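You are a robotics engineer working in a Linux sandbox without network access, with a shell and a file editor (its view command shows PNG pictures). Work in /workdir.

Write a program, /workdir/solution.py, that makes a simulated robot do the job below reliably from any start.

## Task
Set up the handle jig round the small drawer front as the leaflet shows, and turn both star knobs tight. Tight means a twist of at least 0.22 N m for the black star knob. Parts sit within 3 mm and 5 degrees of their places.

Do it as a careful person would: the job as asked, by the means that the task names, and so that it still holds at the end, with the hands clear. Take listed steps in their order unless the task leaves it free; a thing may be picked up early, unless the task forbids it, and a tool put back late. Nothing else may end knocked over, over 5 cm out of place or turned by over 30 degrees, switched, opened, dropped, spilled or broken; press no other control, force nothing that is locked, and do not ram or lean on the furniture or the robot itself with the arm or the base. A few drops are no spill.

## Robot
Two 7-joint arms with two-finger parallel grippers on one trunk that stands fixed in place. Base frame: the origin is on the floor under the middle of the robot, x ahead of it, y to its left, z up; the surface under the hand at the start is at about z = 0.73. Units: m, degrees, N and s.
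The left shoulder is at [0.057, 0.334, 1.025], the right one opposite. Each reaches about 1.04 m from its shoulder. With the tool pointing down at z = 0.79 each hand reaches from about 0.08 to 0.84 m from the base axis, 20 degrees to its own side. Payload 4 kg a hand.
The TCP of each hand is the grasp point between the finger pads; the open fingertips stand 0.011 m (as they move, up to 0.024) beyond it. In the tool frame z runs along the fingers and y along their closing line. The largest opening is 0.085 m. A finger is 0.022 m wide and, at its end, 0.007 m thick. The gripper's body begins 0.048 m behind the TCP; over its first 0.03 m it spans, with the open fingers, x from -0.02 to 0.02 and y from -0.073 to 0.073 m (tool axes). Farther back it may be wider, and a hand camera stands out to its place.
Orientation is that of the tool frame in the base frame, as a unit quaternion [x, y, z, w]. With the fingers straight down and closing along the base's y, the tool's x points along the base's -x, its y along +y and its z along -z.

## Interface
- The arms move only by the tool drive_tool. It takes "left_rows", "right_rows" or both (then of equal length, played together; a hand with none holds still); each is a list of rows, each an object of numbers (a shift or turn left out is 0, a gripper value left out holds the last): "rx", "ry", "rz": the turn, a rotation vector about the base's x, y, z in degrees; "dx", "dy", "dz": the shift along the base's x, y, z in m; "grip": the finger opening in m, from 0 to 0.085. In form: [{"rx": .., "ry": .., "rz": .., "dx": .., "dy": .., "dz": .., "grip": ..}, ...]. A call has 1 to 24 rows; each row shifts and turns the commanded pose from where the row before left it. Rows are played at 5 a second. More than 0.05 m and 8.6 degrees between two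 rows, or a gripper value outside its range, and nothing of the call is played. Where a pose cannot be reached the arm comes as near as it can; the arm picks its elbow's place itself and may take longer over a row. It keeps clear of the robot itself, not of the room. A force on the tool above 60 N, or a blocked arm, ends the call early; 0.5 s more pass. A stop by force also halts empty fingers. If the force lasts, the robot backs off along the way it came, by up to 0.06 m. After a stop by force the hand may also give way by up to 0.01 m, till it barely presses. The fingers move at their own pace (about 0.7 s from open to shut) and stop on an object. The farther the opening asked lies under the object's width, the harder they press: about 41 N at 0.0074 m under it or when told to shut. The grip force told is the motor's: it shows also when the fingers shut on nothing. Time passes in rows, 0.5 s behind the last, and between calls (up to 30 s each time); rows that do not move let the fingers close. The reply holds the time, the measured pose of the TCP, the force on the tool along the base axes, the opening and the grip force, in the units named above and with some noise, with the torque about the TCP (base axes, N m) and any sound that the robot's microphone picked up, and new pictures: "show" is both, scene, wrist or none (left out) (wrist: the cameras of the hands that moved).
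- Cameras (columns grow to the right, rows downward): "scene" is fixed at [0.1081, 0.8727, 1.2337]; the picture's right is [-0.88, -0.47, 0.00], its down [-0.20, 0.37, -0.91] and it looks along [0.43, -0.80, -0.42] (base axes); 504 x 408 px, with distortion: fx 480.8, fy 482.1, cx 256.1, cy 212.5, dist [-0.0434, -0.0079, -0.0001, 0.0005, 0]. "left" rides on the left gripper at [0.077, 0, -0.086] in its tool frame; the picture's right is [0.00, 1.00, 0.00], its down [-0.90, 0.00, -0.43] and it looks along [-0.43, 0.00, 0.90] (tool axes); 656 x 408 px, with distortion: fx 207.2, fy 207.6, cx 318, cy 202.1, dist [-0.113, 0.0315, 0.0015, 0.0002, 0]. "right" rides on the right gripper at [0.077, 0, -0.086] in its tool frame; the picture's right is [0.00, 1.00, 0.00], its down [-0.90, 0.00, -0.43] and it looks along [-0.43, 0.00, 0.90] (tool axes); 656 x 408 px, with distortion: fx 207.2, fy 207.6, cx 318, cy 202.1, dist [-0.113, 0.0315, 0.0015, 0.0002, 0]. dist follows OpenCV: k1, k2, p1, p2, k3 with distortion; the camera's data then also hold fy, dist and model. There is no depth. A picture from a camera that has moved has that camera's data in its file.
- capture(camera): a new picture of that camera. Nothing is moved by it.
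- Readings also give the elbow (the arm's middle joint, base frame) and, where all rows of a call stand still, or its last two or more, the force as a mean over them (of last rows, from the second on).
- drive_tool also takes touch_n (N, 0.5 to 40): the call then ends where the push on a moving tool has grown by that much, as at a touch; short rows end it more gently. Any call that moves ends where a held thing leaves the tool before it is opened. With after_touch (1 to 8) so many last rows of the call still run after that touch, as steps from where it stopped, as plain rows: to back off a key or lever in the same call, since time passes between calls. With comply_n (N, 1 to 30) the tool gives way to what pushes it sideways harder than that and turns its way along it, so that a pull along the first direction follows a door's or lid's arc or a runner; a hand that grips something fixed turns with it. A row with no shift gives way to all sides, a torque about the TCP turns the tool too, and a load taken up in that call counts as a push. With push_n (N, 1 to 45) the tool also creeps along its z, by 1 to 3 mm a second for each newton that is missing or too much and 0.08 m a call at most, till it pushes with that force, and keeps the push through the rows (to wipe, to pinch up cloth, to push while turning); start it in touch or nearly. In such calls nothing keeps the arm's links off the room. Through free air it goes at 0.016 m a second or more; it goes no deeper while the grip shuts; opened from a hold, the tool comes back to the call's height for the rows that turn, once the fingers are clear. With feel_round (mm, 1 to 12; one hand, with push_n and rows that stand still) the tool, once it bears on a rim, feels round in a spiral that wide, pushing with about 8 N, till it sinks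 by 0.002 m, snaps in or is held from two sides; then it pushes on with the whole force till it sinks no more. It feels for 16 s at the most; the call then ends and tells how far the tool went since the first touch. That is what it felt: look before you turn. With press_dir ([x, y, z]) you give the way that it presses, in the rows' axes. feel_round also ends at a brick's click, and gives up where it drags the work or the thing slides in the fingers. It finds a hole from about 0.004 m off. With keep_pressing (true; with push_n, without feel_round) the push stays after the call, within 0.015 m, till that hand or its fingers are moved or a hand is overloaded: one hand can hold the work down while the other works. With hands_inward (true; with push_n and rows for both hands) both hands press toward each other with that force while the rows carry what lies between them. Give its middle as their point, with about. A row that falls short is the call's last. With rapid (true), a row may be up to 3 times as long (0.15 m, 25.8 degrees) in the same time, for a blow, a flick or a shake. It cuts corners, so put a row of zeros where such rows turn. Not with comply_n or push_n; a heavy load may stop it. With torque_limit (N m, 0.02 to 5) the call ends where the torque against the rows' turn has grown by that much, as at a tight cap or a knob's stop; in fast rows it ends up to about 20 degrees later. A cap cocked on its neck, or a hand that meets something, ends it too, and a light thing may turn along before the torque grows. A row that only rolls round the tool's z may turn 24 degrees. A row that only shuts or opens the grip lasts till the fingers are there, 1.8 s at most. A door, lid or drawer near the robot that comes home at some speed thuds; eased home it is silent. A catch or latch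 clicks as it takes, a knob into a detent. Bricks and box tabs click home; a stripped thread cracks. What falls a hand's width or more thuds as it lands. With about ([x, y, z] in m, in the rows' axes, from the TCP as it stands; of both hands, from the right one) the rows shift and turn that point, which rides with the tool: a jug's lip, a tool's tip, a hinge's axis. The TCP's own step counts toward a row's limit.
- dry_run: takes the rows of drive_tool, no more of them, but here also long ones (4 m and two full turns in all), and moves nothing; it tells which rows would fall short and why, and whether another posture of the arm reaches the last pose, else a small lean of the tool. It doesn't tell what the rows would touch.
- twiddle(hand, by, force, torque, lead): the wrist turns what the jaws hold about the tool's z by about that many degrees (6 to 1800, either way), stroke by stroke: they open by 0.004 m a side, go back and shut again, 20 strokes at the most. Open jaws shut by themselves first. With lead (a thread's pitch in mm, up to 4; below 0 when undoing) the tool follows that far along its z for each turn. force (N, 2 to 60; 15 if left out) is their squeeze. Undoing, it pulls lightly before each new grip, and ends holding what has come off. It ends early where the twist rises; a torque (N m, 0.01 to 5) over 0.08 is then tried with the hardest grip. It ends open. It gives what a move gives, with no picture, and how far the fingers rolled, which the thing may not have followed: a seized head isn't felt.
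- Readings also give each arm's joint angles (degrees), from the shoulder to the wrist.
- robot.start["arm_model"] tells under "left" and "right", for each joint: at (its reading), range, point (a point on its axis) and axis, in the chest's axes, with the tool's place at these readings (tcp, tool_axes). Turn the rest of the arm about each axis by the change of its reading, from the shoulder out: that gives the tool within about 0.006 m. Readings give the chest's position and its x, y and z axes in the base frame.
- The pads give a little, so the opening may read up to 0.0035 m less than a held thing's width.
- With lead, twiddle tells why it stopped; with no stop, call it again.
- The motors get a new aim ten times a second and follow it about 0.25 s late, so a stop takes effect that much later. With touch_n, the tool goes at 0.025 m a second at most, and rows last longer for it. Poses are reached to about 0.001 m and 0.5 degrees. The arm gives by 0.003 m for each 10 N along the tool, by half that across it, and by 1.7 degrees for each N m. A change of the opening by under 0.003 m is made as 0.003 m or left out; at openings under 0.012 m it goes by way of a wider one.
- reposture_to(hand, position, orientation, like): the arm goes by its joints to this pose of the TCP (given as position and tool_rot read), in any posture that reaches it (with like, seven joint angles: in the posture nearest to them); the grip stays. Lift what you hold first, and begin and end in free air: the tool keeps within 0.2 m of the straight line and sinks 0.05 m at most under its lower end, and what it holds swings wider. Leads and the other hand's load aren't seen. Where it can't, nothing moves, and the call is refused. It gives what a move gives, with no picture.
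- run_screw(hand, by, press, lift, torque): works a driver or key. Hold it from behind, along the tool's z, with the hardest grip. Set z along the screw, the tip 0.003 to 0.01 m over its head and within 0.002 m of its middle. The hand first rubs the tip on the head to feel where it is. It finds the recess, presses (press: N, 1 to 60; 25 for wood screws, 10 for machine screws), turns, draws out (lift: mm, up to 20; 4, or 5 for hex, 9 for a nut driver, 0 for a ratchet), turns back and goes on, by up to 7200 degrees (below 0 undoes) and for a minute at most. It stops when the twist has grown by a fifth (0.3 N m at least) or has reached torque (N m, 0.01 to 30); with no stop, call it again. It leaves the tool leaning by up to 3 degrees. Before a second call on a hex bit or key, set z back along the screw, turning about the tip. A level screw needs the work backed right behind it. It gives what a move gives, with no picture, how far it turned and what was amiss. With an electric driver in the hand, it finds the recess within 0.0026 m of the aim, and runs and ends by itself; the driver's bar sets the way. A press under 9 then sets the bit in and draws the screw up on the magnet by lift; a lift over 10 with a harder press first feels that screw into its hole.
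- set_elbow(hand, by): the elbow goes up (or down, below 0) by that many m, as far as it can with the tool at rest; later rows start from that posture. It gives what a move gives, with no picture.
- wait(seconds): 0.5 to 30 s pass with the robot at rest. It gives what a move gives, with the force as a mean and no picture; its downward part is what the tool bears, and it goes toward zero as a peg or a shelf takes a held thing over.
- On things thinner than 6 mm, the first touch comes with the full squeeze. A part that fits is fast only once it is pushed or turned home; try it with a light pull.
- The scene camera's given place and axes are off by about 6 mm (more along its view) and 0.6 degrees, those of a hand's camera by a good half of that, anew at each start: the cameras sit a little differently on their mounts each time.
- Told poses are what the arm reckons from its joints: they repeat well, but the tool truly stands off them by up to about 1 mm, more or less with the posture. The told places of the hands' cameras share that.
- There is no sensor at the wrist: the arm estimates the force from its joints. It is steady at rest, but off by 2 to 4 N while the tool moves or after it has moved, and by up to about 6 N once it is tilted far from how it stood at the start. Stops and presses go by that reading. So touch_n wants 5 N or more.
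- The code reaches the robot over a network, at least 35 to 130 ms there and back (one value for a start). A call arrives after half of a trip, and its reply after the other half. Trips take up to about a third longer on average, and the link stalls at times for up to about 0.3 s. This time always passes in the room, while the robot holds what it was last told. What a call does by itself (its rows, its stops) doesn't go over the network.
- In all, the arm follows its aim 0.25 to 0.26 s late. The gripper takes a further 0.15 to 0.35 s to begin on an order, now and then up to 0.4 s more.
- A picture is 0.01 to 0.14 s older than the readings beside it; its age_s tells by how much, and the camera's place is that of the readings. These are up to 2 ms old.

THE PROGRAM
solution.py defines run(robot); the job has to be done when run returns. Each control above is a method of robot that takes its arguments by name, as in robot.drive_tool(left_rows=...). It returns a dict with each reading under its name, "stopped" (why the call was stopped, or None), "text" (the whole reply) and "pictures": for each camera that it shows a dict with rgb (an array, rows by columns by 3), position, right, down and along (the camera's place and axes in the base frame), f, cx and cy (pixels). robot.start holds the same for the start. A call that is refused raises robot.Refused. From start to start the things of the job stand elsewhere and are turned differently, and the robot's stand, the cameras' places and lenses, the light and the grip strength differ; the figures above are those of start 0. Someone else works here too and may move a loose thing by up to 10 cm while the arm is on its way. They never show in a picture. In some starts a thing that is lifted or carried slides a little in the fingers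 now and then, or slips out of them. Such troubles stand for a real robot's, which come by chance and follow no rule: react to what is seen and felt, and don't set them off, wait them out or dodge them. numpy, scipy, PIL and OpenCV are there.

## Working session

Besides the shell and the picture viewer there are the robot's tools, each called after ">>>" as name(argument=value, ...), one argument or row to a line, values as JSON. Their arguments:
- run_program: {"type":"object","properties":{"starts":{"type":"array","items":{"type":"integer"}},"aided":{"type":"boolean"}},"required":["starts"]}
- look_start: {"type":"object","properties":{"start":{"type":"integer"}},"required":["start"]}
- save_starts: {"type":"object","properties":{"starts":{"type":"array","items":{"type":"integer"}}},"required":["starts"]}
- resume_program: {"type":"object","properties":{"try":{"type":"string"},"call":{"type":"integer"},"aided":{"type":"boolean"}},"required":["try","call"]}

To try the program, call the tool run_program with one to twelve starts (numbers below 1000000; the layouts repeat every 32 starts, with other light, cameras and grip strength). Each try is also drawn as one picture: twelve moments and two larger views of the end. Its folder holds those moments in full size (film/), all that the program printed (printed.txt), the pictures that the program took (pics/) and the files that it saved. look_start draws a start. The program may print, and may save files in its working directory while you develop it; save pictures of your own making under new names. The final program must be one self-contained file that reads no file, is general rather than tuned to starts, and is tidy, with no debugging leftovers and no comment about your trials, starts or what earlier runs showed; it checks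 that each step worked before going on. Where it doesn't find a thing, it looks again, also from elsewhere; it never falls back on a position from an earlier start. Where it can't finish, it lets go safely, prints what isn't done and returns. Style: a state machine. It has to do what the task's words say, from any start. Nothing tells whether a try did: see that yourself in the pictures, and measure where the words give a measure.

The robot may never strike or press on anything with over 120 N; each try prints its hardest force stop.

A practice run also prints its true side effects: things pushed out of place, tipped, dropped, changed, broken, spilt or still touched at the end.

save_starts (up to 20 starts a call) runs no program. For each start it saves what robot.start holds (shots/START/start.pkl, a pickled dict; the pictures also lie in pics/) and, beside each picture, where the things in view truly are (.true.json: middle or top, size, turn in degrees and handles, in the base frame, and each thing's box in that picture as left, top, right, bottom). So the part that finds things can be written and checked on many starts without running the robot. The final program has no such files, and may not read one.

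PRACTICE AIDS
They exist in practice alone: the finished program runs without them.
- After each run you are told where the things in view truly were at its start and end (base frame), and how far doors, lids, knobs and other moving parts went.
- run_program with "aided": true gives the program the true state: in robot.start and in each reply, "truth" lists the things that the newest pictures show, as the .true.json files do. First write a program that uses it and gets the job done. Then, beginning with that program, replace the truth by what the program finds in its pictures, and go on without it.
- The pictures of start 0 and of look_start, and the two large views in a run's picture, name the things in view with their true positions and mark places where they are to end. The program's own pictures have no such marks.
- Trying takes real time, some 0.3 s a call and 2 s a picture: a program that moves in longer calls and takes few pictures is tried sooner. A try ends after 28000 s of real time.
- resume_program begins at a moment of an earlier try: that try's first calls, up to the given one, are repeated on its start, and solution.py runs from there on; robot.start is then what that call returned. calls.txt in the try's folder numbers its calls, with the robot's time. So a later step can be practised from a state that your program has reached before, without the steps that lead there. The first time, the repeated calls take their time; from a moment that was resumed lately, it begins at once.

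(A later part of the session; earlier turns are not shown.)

```bash
cd /workdir && cat build.sh && ./build.sh && wc -l solution.py && awk 'length>120{print FILENAME": "FNR}' solution.py; python -c "import ast;ast.parse(open('solution.py').read())"; grep -n -i -E "truth|pickle|open\(|dev|debug|trial|start [0-9]" solution.py | head -30
```

```text
#!/bin/bash
# usage: build.sh [final] | build.sh dev [RUN_DIR CALL STATE] 
cd /workdir
cat src/[0-9]*.py > solution.py
if [ "$1" = dev ]; then
  cat dev/hook.py >> solution.py
  if [ -n "$2" ]; then
    python - "$2" "$3" "$4" >> solution.py <<'PY'
import sys,pickle,base64
d=pickle.load(open(f'runs/{sys.argv[1]}/dev.pkl','rb'))['states']; n=int(sys.argv[2])
k=[k for k in d if k[0]==n][-1]
print('RESUME =',(n,sys.argv[3] or k[1],base64.b85encode(d[k])))
PY
  fi
fi
if [ "$1" = dev ] && [ -n "$INJ" ]; then echo "_INJ.update($INJ); MOST_SETBACKS = 60" >> solution.py; fi
python -c "import ast;ast.parse(open('solution.py').read())" && wc solution.py
 1944 12175 99397 solution.py
1944 solution.py
```

```bash
cd /workdir && sed -n 1,520p solution.py
```

```text
"""Sets up the handle jig round the small drawer front, step by step as the leaflet shows, and tightens its knobs.

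Things are found by fitting their known shapes to the pictures of the two hand cameras. Each part is then picked
up, measured in the fingers, lowered into its place by touch, and looked at again before the next one is taken.
The state machine that does so is the class Job, at the end of this file.
"""
from dataclasses import dataclass, replace
from functools import cache, cached_property
from itertools import chain, islice, product

import cv2
import numpy as np
from scipy.spatial.transform import Rotation

MM = 0.001
UP = np.array([0.0, 0.0, 1.0])
FINGERS_DOWN = np.diag([-1.0, 1.0, -1.0])


# ------------------------------------------------------------------------------------------------------------- geometry

def unit(v):
    return v / (np.linalg.norm(v, axis=-1, keepdims=True) + 1e-12)


def pose(position=(0, 0, 0), rotation=np.eye(3)):
    T = np.eye(4)
    T[:3, :3], T[:3, 3] = rotation, position
    return T


def euler(yaw=0.0, pitch=0.0, roll=0.0):
    return Rotation.from_euler('ZYX', [yaw, pitch, roll], degrees=True).as_matrix()


def spin(rotation_vector):
    return cv2.Rodrigues(np.asarray(rotation_vector, float))[0]


def shifted(T, shift):
    return pose(T[:3, 3] + shift, T[:3, :3])


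def apply(T, points):
    return np.asarray(points) @ T[:3, :3].T + T[:3, 3]


def carried(poses, points):
    """The points as each of many poses carries them: [pose, point, axis]."""
    return np.einsum('nij,pj->npi', poses[:, :3, :3], points, optimize=True) + poses[:, None, :3, 3]


def inverse(T):
    return pose(-T[:3, :3].T @ T[:3, 3], T[:3, :3].T)


def between(T, other, share):
    turn = Rotation.from_matrix(other[:3, :3] @ T[:3, :3].T).as_rotvec()
    return pose(T[:3, 3] + share * (other - T)[:3, 3], spin(share * turn) @ T[:3, :3])


def angle_between(a, b):
    return np.degrees(np.arccos(np.clip(np.sum(unit(a) * unit(b), axis=-1), -1, 1)))


def turn_between(T, other):
    return np.degrees(Rotation.from_matrix(T[:3, :3].T @ other[:3, :3]).magnitude())


def tool_pose(position, yaw, pitch=0.0, roll=0.0):
    """Fingers down at zero angles; a positive pitch raises the hand's camera."""
    return pose(position, euler(yaw, pitch, roll) @ FINGERS_DOWN)


def tool_angles(T):
    """How a tool is leant from straight down (a rotation vector's x and y) and its yaw before that, in degrees."""
    lean = unit(np.cross(-UP, T[:3, 2])) * angle_between(-UP, T[:3, 2])
    level = spin(np.radians(-lean)) @ T[:3, :3] @ FINGERS_DOWN
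    return np.r_[lean[:2], np.degrees(np.arctan2(level[1, 0], level[0, 0]))]


# ------------------------------------------------------------------------------------------------ the kit (sizes in mm)

def circle(radius, x=0.0, y=0.0, lobes=0, swell=0.0, corners=32):
    turn = np.arange(corners) * 2 * np.pi / corners
    return (radius + swell * np.cos(lobes * turn))[:, None] * np.c_[-np.sin(turn), np.cos(turn)] + [x, y]


def rectangle(width, length):
    return np.array([[1, -1], [1, 1], [-1, 1], [-1, -1]]) * [width / 2, length / 2]


class Prism:
    """An outline drawn out along z: its corners, its bounding planes and points along its edges."""

    def __init__(self, outline, bottom, top, bevel=0.0, hole=False):
        outline, bottom, top, bevel = np.asarray(outline) * MM, bottom * MM, top * MM, bevel * MM
        ring = np.c_[outline, np.zeros(len(outline))]
        self.corners = np.vstack([ring + bottom * UP, ring + top * UP])
        sides = np.roll(ring, -1, axis=0) - ring
        outward = unit(np.cross(sides, UP))
        self.planes = np.vstack([outward, UP, -UP])
        self.offsets = (self.corners @ self.planes.T).max(axis=0)
        outward = -outward if hole else outward
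        edges = []
        for index, (corner, side, normal) in enumerate(zip(ring, sides, outward)):
            count = int(np.clip(np.linalg.norm(side) / 0.003, 1, 24))
            for share in (np.arange(count) + 0.5) / count:
                for level, face in ((top, UP), (bottom, -UP)):
                    point = corner + share * side + level * UP - 0.3 * bevel * (face + normal)
                    edges.append(np.r_[point, unit(side), face, normal, hole])
            if not hole:
                for level in np.arange(bottom + 0.002, top - 0.0015, 0.0025):
                    edges.append(np.r_[corner + level * UP, UP, outward[index - 1], normal, hole])
        self.edges = np.array(edges)

    def distance(self, points):
        """Roughly how far points lie outside it; below zero inside."""
        return (points @ self.planes.T - self.offsets).max(axis=1)

    def crossing(self, eye, points):
        """Where the lines from an eye through points enter it, as shares of the way; inf if they miss it."""
        rate = (points - eye) @ self.planes.T
        share = (self.offsets - 0.0002 - self.planes @ eye) / np.where(np.abs(rate) < 1e-12, 1e-12, rate)
        enter = np.where(rate < 0, share, -np.inf).max(axis=1)
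        return np.where(enter < np.where(rate >= 0, share, np.inf).min(axis=1), enter, np.inf)


class Kind:
    """A sort of thing. Its frame lies in its middle, z up as it sits in the jig, y along its length.

    rests: the angles about y at which it can lie still; fold: its symmetry about z (0 if round);
    flips: whether it is the same upside down; depth: how far below its top the fingertips take it;
    drop: from how far above its seat it may be let go; perch: how high above the table its own support holds it.
    """

    def __init__(self, name, material, prisms, holes=(), rests=(0,), fold=0, flips=False, depth=0, drop=0, perch=0):
        self.name, self.material, self.prisms, self.holes = name, material, prisms, holes
        self.rests, self.fold, self.flips = rests, fold, flips
        self.depth, self.drop, self.perch = depth * MM, drop * MM, perch * MM
        self.corners = np.vstack([prism.corners for prism in prisms])
        self.size = np.ptp(self.corners, axis=0)
        self.radius = np.linalg.norm(self.corners, axis=1).max()
        self.long = self.size[1] > 0.1
        self.across = np.eye(3)[0 if self.long else 1]
        self.width = self.size @ self.across
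        self.edges = np.vstack([prism.edges for prism in (*prisms, *holes)])
        self.edge_owner = np.concatenate([np.full(len(prism.edges), n) for n, prism in enumerate((*prisms, *holes))])
        self.points = self.edges[self.edge_owner < len(prisms), :3]

    def bottom(self, T):
        return apply(T, self.corners)[:, 2].min()

    def attitude(self, rest, heading=0.0):
        """How it is turned when it lies at one of its rests; a tipped knob stands on two of its lobes."""
        return euler(heading, rest) @ euler(18 if self.fold == 5 else 0)

    def twins(self, T, like=None):
        """The poses that look the same as this one. A round thing's begin with x upward, or as in another pose."""
        if self.fold == 0:
            first = (UP if like is None else like[:3, 0]) @ T[:3, :3]
            T = T @ pose(rotation=euler(np.degrees(np.arctan2(first[1], first[0]))))
        count = self.fold or 24
        return np.array([T @ pose(rotation=euler(360 * n / count, over))
                         for n in range(count) for over in ((0, 180) if self.flips else (0,))])


def bore(radius, half_height, x=0.0, y=0.0):
    return Prism(circle(radius, x, y, corners=16), -half_height, half_height, hole=True)


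def bush(name, material, bore_radius):
    return Kind(name, material, [Prism(circle(10.2), -0.5, 11.5, 0.5), Prism(circle(6.6), -11.5, -0.5, 0.5)],
                [bore(bore_radius, 11.5)], rests=(0, 180, 90), depth=9.5)


DOG_HOLES = [(38.5, -54.5), (38.5, 54.5), (0, -95.5), (0, 95.5)]
FENCE_X, DOWELS, STUDS, BUSH_PITCH = -38.5, (-45, 45), (-125, 125), 32
KNOB_RUN = 6.6 * MM

BASE = Kind('base', 'wood', [Prism(rectangle(144, 300), -12, 12)],
            [bore(8.9, 12, x, y) for x, y in DOG_HOLES] + [bore(5.9, 12, FENCE_X, y) for y in DOWELS]
            + [bore(3.5, 12, x, y) for x in (-56, 56) for y in (-135, 135)], fold=1)
RACK = Kind('rack', 'wood', [Prism(rectangle(110, 260), -12, 12)], fold=2)
STAND = Kind('fence stand', 'wood', [Prism(rectangle(30, 150), -8.5, 8.5)],
             [bore(5.9, 8.5, 0, y) for y in DOWELS], fold=2)
STUD = Kind('stud', 'silver', [Prism(circle(4), -21.5, 21.5)])
PEG = Kind('washer peg', 'wood', [Prism(circle(7), -12, -2), Prism(circle(3), -2, 5.5)])
DOG = Kind('brass dog', 'brass', [Prism(circle(10), 1.2, 16.8, 1.2), Prism(circle(7.6), -16.8, 1.2, 1)],
           rests=(0, 180, 83), depth=12.5)
FENCE = Kind('fence', 'beech', [Prism(rectangle(20, 140), -2.5, 15.5)]
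             + [Prism(circle(4.7, 0, y, corners=16), -15.5, -2.5, 1) for y in DOWELS],
             rests=(0, 180, 90), fold=2, depth=13, perch=4)
FRONT = Kind('drawer front', 'beech', [Prism(rectangle(56, 170), -9, 9)],
             rests=(0, 90), fold=2, flips=True, depth=6, drop=8)
SPACER = Kind('spacer block', 'brown', [Prism(rectangle(32, 32), -9.5, 9.5, 1)], [bore(4.7, 9.5)],
              rests=(0, 90), fold=4, flips=True, depth=14)
BAR = Kind('guide bar', 'red', [Prism(rectangle(40, 290), -6, 6, 1)],
           [bore(4.5, 6, 0, y) for y in STUDS] + [bore(7.4, 6, 0, n * BUSH_PITCH) for n in range(-2, 3)],
           rests=(0, 90), fold=2, flips=True, depth=10, drop=3, perch=6)
BLACK_BUSH = bush('black bush', 'black', 4)
SILVER_BUSH = bush('silver bush', 'silver', 2.3)
WASHER = Kind('washer', 'silver', [Prism(circle(12), -2, 2, 0.5)], [bore(4.8, 2)],
              flips=True, depth=5, drop=6, perch=34)
KNOB = Kind('star knob', 'black',
            [Prism(circle(18.5, lobes=5, swell=1.7, corners=40), -3, 10.5, 1.5), Prism(circle(9.3), -10.5, -3)],
            [bore(4.3, 10.5)], rests=(0, 180, 90, 35), fold=5, depth=13)


class Body:
    """A thing in the room, and how well the pictures bore it out."""

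    def __init__(self, kind, T, score=0.0):
        self.kind, self.T, self.score = kind, T, score

    @property
    def position(self):
        return self.T[:3, 3]

    @property
    def upright(self):
        return self.T[2, 2] > 0.8 or (self.kind.flips and self.T[2, 2] < -0.8)

    def near(self, point, margin):
        return np.linalg.norm(self.position - point) < self.kind.radius + margin

    def distance(self, points):
        """Roughly how far points lie outside its solid; below zero inside."""
        local = apply(inverse(self.T), points)
        solid = np.min([prism.distance(local) for prism in self.kind.prisms], axis=0)
        return np.max([solid] + [-hole.distance(local * [1, 1, 0]) for hole in self.kind.holes], axis=0)


class Slot:
    """A place in the jig: the leaflet's step, the thing's pose in the base's frame, and how far it slides in.

    aim: how far off its middle the thing is put, within its play, to leave room for the drawer front.
    seen: the pose, also in the base's frame, in which the thing has been seen to sit there.
    """

    def __init__(self, step, kind, place, travel, aim=(0, 0)):
        self.step, self.kind, self.local, self.travel = step, kind, pose(np.array(place) * MM), travel * MM
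        self.aim, self.seen = np.r_[aim, 0] * MM, None

    def fits(self, seen):
        """Whether a pose in the base's frame lies within 3 mm and 5 degrees of this place."""
        turned = angle_between(seen[:3, 2], UP) if self.kind.fold in (0, 5) else turn_between(seen, self.local)
        return np.linalg.norm(seen[:3, 3] - self.local[:3, 3]) < 0.003 and turned < 5


def leaflet():
    return ([Slot(2, DOG, (x, y, 10.8), 18, (0.4, 0) if x else (0, np.sign(y) * 0.4)) for x, y in DOG_HOLES]
            + [Slot(3, FENCE, (FENCE_X, 0, 14.5), 13, (-0.4, 0)), Slot(4, FRONT, (0, 0, 21), 18)]
            + [Slot(5, SPACER, (0, y, 21.5), 43) for y in STUDS] + [Slot(6, BAR, (0, 0, 37), 24)]
            + [Slot(7, SILVER_BUSH if n else BLACK_BUSH, (0, n * BUSH_PITCH, 43.5), 11) for n in (0, -2, 2)]
            + [Slot(8, WASHER, (0, y, 45), 12) for y in STUDS] + [Slot(9, KNOB, (0, y, 64.1), 1.4) for y in STUDS])


# ------------------------------------------------------------------------------------------------------------- pictures

def tip_reach(gap):
    """How far the fingertips stand beyond the TCP at an opening."""
    return np.interp(gap, [0.02, 0.03, 0.04, 0.056, 0.066, 0.085], [0.0241, 0.0235, 0.0221, 0.0196, 0.0173, 0.0107])


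def finger_sections(gap):
    """One finger from its tip back to the palm, as sections: half width, inner y, outer y, z (tool axes)."""
    inner, tip = gap / 2, tip_reach(gap)
    return np.array([[0.011, inner, inner + 0.008, tip], [0.011, inner, inner + 0.011, tip - 0.006],
                     [0.011, inner, inner + 0.015, tip - 0.036], [0.0195, inner, inner + 0.016, tip - 0.039],
                     [0.0195, inner, inner + 0.032, tip - 0.046], [0.02, 0.0, max(inner + 0.032, 0.062), -0.064],
                     [0.038, 0.0, 0.055 + 0.2 * gap, -0.075]])


def ramp(value, zero, one):
    return np.clip((value - zero) / (one - zero), 0, 1)


def table_colour(rgb):
    """The usual colour of the green table top in a picture."""
    pixels = rgb[:rgb.shape[0] // 2].reshape(-1, 3).astype(float)
    red, green, blue = pixels.T
    greenish = (green > 1.12 * red) & (green > 0.95 * blue) & (green > 30)
    return np.median(pixels[greenish], axis=0) if greenish.sum() > 3000 else np.full(3, np.nan)


def materials(rgb, table):
    """How much each pixel looks like each material (0..255), judged by its colour beside that of the table."""
    tint = np.log((cv2.GaussianBlur(rgb.astype(np.float32), (0, 0), 0.7) + 3) / (table + 3).astype(np.float32))
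    light = tint[..., 1]
    red, blue = tint[..., 0] - light, tint[..., 2] - light

    def near(first, last, spread):
        (r0, b0), (r1, b1) = first, last
        share = np.clip(((red - r0) * (r1 - r0) + (blue - b0) * (b1 - b0)) / ((r1 - r0) ** 2 + (b1 - b0) ** 2), 0, 1)
        return ramp(np.hypot(red - r0 - share * (r1 - r0), blue - b0 - share * (b1 - b0)), 1.5 * spread, 0.5 * spread)

    scores = {
        'table': ramp(red - 0.25 * np.minimum(-blue, 0.2), 0.13, 0.07) * ramp(blue, -0.3, -0.2) * ramp(blue, 0.17, 0.11)
        * ramp(light, -1.5, -1.1),
        'shadow': ramp(light, -0.9, -1.2) * ramp(red, 0.3, 0.2),
        'brass': ramp(-blue - 0.8 * np.maximum(red - 0.45, 0), 0.38, 0.58) * ramp(light, -1.2, -0.8),
        'silver': np.maximum(near((0.17, 0.13), (0.23, 0.19), 0.085) * ramp(light, -0.55, -0.25),
                             ramp(rgb.min(axis=2), 225.0, 240.0)),
        'black': near((0.16, 0.13), (0.25, 0.22), 0.12) * ramp(light, -0.15, -0.45),
        'brown': near((0.38, 0.1), (0.72, -0.25), 0.13) * ramp(light, 0.45, 0.2),
        'wood': near((0.3, 0.0), (0.52, -0.26), 0.12) * ramp(light, -0.3, 0.1),
        'red': ramp(red + 1.5 * np.clip(blue, -0.4, 0.15), 0.6, 0.85)}
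    scores['beech'] = scores['wood'] * ramp(red - 0.5 * blue, 0.33, 0.45)
    scores['tipped knob'] = np.minimum(scores['black'] + scores['brass'] + scores['silver'], 1)
    return {name: (255 * score).astype(np.uint8) for name, score in scores.items()}


class View:
    """One picture of a hand's camera, with the corrections known for that camera."""

    def __init__(self, picture, hand, tool, gap):
        self.rgb = np.ascontiguousarray(picture['rgb'], np.uint8)
        self.hand, self.told_tool, self.gap = hand, tool, gap
        self.told = pose(picture['position'], np.array([picture['right'], picture['down'], picture['along']]).T)
        self.focal = np.array([picture['f'], picture.get('fy', picture['f'])])
        self.centre = np.array([picture['cx'], picture['cy']])
        self.dist = np.array(picture.get('dist', np.zeros(5)), float)
        self.mask_mount = self.mask = None

    @property
    def tool(self):
        return shifted(self.told_tool, self.hand.offset)

    @property
    def camera(self):
        return shifted(self.told, self.hand.offset) @ self.hand.mount

    @cached_property
    def material(self):
        return materials(self.rgb, self.hand.table_colour)

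    def facing(self, T):
        """How squarely the top or bottom of a thing in a pose faces the camera: 0 if edge on, 1 if full face."""
        return abs(unit(self.camera[:3, 3] - T[:3, 3]) @ T[:3, 2])

    def colour_of(self, kind, T):
        """How much each pixel looks like a thing in a pose.

        The guide bar's sides are bare wood. Tipped over, a knob shows its brass boss and its glossy rim.
        """
        if kind is BAR and self.facing(T) < 0.15:
            return self.material['wood']
        return self.material['tipped knob' if kind is KNOB and T[2, 2] < 0.9 else kind.material]

    @property
    def clear(self):
        """255 where the picture shows the room, 0 where it shows the hand itself or is too near its rim."""
        if self.mask_mount is not self.hand.mount:
            covered = np.zeros(self.rgb.shape[:2], np.uint8)
            sections = finger_sections(self.gap)
            for side in (-1, 1):
                rims = [[(x, side * y, z) for x in (-half, half) for y in (inner, outer)]
                        for half, inner, outer, z in sections]
                for near, far in zip(rims, rims[1:]):
                    fill_hull(covered, self.project(apply(self.tool, near + far)))
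            covered = cv2.dilate(covered, np.ones((3, 3)), iterations=1 if self.hand.calibrated else 14)
            covered[:3], covered[-45:], covered[:, :3], covered[:, -3:] = 1, 1, 1, 1
            self.mask_mount, self.mask = self.hand.mount, np.where(covered, 0, 255).astype(np.uint8)
        return self.mask

    def pixels(self, local):
        """Pixel places of points in the camera's frame; far outside the picture for points it cannot see."""
        depth = np.maximum(local[..., 2], 1e-4)
        x, y = local[..., 0] / depth, local[..., 1] / depth
        k1, k2, p1, p2, k3 = self.dist.tolist()
        r2 = np.minimum(x * x + y * y, 9.0)
        radial = 1 + r2 * (k1 + r2 * (k2 + r2 * k3))
        u = x * radial + 2 * p1 * x * y + p2 * (r2 + 2 * x * x)
        v = y * radial + p1 * (r2 + 2 * y * y) + 2 * p2 * x * y
        return np.stack([u * float(self.focal[0]) + float(self.centre[0]),
                         v * float(self.focal[1]) + float(self.centre[1])], axis=-1)

    def project(self, points):
        return self.pixels(apply(inverse(self.camera), points))

    def sees(self, points):
        return sample(self.clear, self.project(np.reshape(points, (1, -1, 3))))[0] > 250


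def sample(image, pixels):
    """An image's values at a 2-d array of pixel places; zero outside it."""
    return cv2.remap(image, np.clip(pixels, -9, 9999).astype(np.float32), None, cv2.INTER_LINEAR)


def fill_hull(image, points, value=1):
    hull = cv2.convexHull(np.round(np.clip(points, -2000, 3000) * 8).astype(np.int32))
    cv2.fillConvexPoly(image, hull, value, shift=3)


# ------------------------------------------------------------------------------------------- fitting things to pictures

CONTRAST = np.array([[2.0, 0.0, 0.33], [-2.0, -1.5, 0.34], [0.0, 1.5, 0.33]], np.float32)


def hidden(eye, points, bodies):
    """Which points lie behind one of these bodies."""
    behind = np.zeros(len(points), bool)
    way = points - eye
    for body in bodies:
        share = np.clip(way @ (body.position - eye) / np.sum(way * way, axis=1), 0, 1)
        if np.any(np.linalg.norm(eye + share[:, None] * way - body.position, axis=1) < body.kind.radius):
            back = inverse(body.T)
            for prism in body.kind.prisms:
                behind |= prism.crossing(apply(back, eye), apply(back, points)) < 0.995
    return behind


def visible_edges(kind, T, view, others):
    """The edge points of a thing that a picture should show.

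    Returns them, their directions along and outward, and which are outline, rims of dark holes, or border a side face.
    """
    eye = apply(inverse(T), view.camera[:3, 3])
    point, tangent, first, second, hole = np.split(kind.edges, [3, 6, 9, 12], axis=1)
    hole, sight = hole[:, 0] > 0, unit(eye - point)
    facing_first, facing_second = np.sum(sight * first, axis=1), np.sum(sight * second, axis=1)
    rim, shows_first, shows_second = tangent[:, 2] == 0, facing_first > 0, facing_second > 0
    outline = ~hole & (shows_first != shows_second)
    crease = ~hole & rim & (facing_first > 0.15) & (facing_second > 0.15) & (kind.material not in ('black', 'silver'))
    if kind.material == 'silver':
        # Bright steel mirrors the table in its sides: only the faces that look upward stand out.
        shows_first, shows_second = shows_first & (first @ T[2, :3] > 0.2), shows_second & (second @ T[2, :3] > 0.2)
        outline = ~hole & (shows_first != shows_second) & (rim | outline)
    chosen = np.flatnonzero(outline | crease | (hole & shows_first & (facing_first > 0.45)))
    seen, outline = np.ones(len(chosen), bool), outline[chosen]
    for number, prism in enumerate(kind.prisms if len(kind.prisms) > 1 else ()):
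        share = np.where(kind.edge_owner[chosen] == number, np.inf, prism.crossing(eye, point[chosen]))
        seen &= share > 0.999
        outline &= np.isinf(share)
    world = apply(T, point[chosen])
    if len(chosen):
        seen &= view.sees(world) & ~hidden(view.camera[:3, 3], world, others)
    chosen = chosen[seen]
    outward = unit(np.cross(sight[chosen], tangent[chosen]))
    away = np.where(shows_first[chosen, None], second[chosen], first[chosen])
    outward *= np.sign(np.sum(outward * away, axis=1))[:, None]
    # The guide bar's wide holes show whatever lies beneath them, so their rims are outline; other holes look dark.
    outline, dark = outline[seen] | (hole[chosen] & (kind is BAR)), hole[chosen] & (kind is not BAR)
    sides = ~(rim & shows_first)[chosen]
    return world[seen], tangent[chosen] @ T[:3, :3].T, outward @ T[:3, :3].T, outline, dark, sides


class Trace:
    """The edges of a thing as found in one picture, searched for within some pixels of where they should be."""

    def __init__(self, kind, T, view, reach, others=()):
        self.view = view
        self.points, tangent, outward, self.outline, dark, sides = visible_edges(kind, T, view, others)
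        count, self.worth = len(self.points), np.where(self.outline, 1.0, 0.6)
        self.weight, self.miss, self.slope = np.zeros(count), np.zeros(count), np.zeros((count, 3))
        if count == 0:
            return
        pixel = view.project(self.points)
        motion = (view.project(self.points[:, None] + 1e-5 * np.eye(3)) - pixel[:, None]) / 1e-5
        normal = unit(np.einsum('ni,nij->nj', tangent, motion))[:, ::-1] * [1, -1]
        normal *= np.sign(np.einsum('ni,nij,nj->n', outward, motion, normal))[:, None]
        self.slope = np.einsum('nij,nj->ni', motion, normal)
        offsets = np.arange(-reach - 3, reach + 3.1, 0.5)
        line = pixel[:, None] + offsets[:, None] * normal[:, None]
        beside = 0.7 * normal[:, None, ::-1] * [1, -1]
        colour = sum(sample(view.rgb, line + n * beside).astype(np.float32) for n in (-1, 0, 1)) / 3
        step = (colour[:, 4:] + colour[:, 3:-1] - colour[:, 1:-3] - colour[:, :-4]) / 2
        steepness = np.linalg.norm(step @ CONTRAST, axis=2)
        steepness = np.where(dark[:, None], np.maximum(-step.mean(axis=2), 0), steepness)
        contrast = (steepness / (colour[:, 2:-2].mean(axis=2) + 25))[:, 4:-4]
        own = sample(view.colour_of(kind, T), line) / 255.0
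        if kind is BAR and view.facing(T) < 0.75:
            own[sides] = sample(view.material['wood'], line)[sides] / 255.0
        inside, outside = (own[:, :-12] + own[:, 2:-10]) / 2, (own[:, 10:-2] + own[:, 12:]) / 2
        quality = ramp(contrast, 0.015, 0.16) ** 0.7 * (0.25 + 0.75 * inside)
        quality *= np.where(self.outline[:, None], 1 - 0.6 * outside, 1) * (sample(view.clear, line)[:, 6:-6] > 250)
        before, here, after = steepness[:, 3:-5], steepness[:, 4:-4], steepness[:, 5:-3]
        quality *= (here >= before) & (here > after)
        merit = quality * (1 + contrast) * np.exp(-0.5 * (offsets[6:-6] / (0.8 * reach)) ** 2)
        best = np.arange(count), merit.argmax(axis=1)
        bend = np.minimum(before[best] - 2 * here[best] + after[best], -1e-6)
        self.miss = offsets[6:-6][best[1]] + 0.25 * np.clip((before[best] - after[best]) / bend, -1, 1)
        self.weight = quality[best] * self.worth

    def jacobian(self, T):
        """How the misses answer to a shift of the thing and a turn about its middle."""
        return np.c_[self.slope, np.cross(self.points - T[:3, 3], self.slope)]


def robust(weight, miss, reach):
    return weight / (1 + (miss / (0.25 * reach)) ** 2) / (0.3 * reach) ** 2


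def fit(kind, T, views, slack, others=(), reaches=(6, 4, 3, 2, 2), axes=np.eye(3)):
    """The pose near T that suits the pictures best. slack: how far it may be off (mm and degrees, along axes)."""
    frame = np.kron(np.eye(2), axes)
    stiffness = frame @ np.diag((np.asarray(slack) * np.repeat([MM, np.pi / 180], 3)) ** -2.0) @ frame.T
    moved = np.zeros(6)
    for reach in reaches:
        traces = [Trace(kind, T, view, reach, others) for view in views]
        jacobian = np.vstack([trace.jacobian(T) for trace in traces])
        miss, weight = (np.concatenate([getattr(trace, name) for trace in traces]) for name in ('miss', 'weight'))
        step = np.zeros(6)
        for _ in range(4):
            weighted = jacobian.T * robust(weight, miss - jacobian @ step, reach)
            step = np.linalg.solve(weighted @ jacobian + stiffness, weighted @ miss - stiffness @ moved)
        moved += step
        T = pose(T[:3, 3] + step[:3], spin(step[3:]) @ T[:3, :3])
    return T


def edge_match(kind, T, views, others=()):
    """The share of a thing's edges that the pictures bear out."""
    traces = [Trace(kind, T, view, 2, others) for view in views]
    found = sum(np.sum(np.minimum(2 * trace.weight, trace.worth) * np.exp(-0.5 * (trace.miss / 0.8) ** 2))
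                for trace in traces)
    return found / (sum(trace.worth.sum() for trace in traces) + 10)
```

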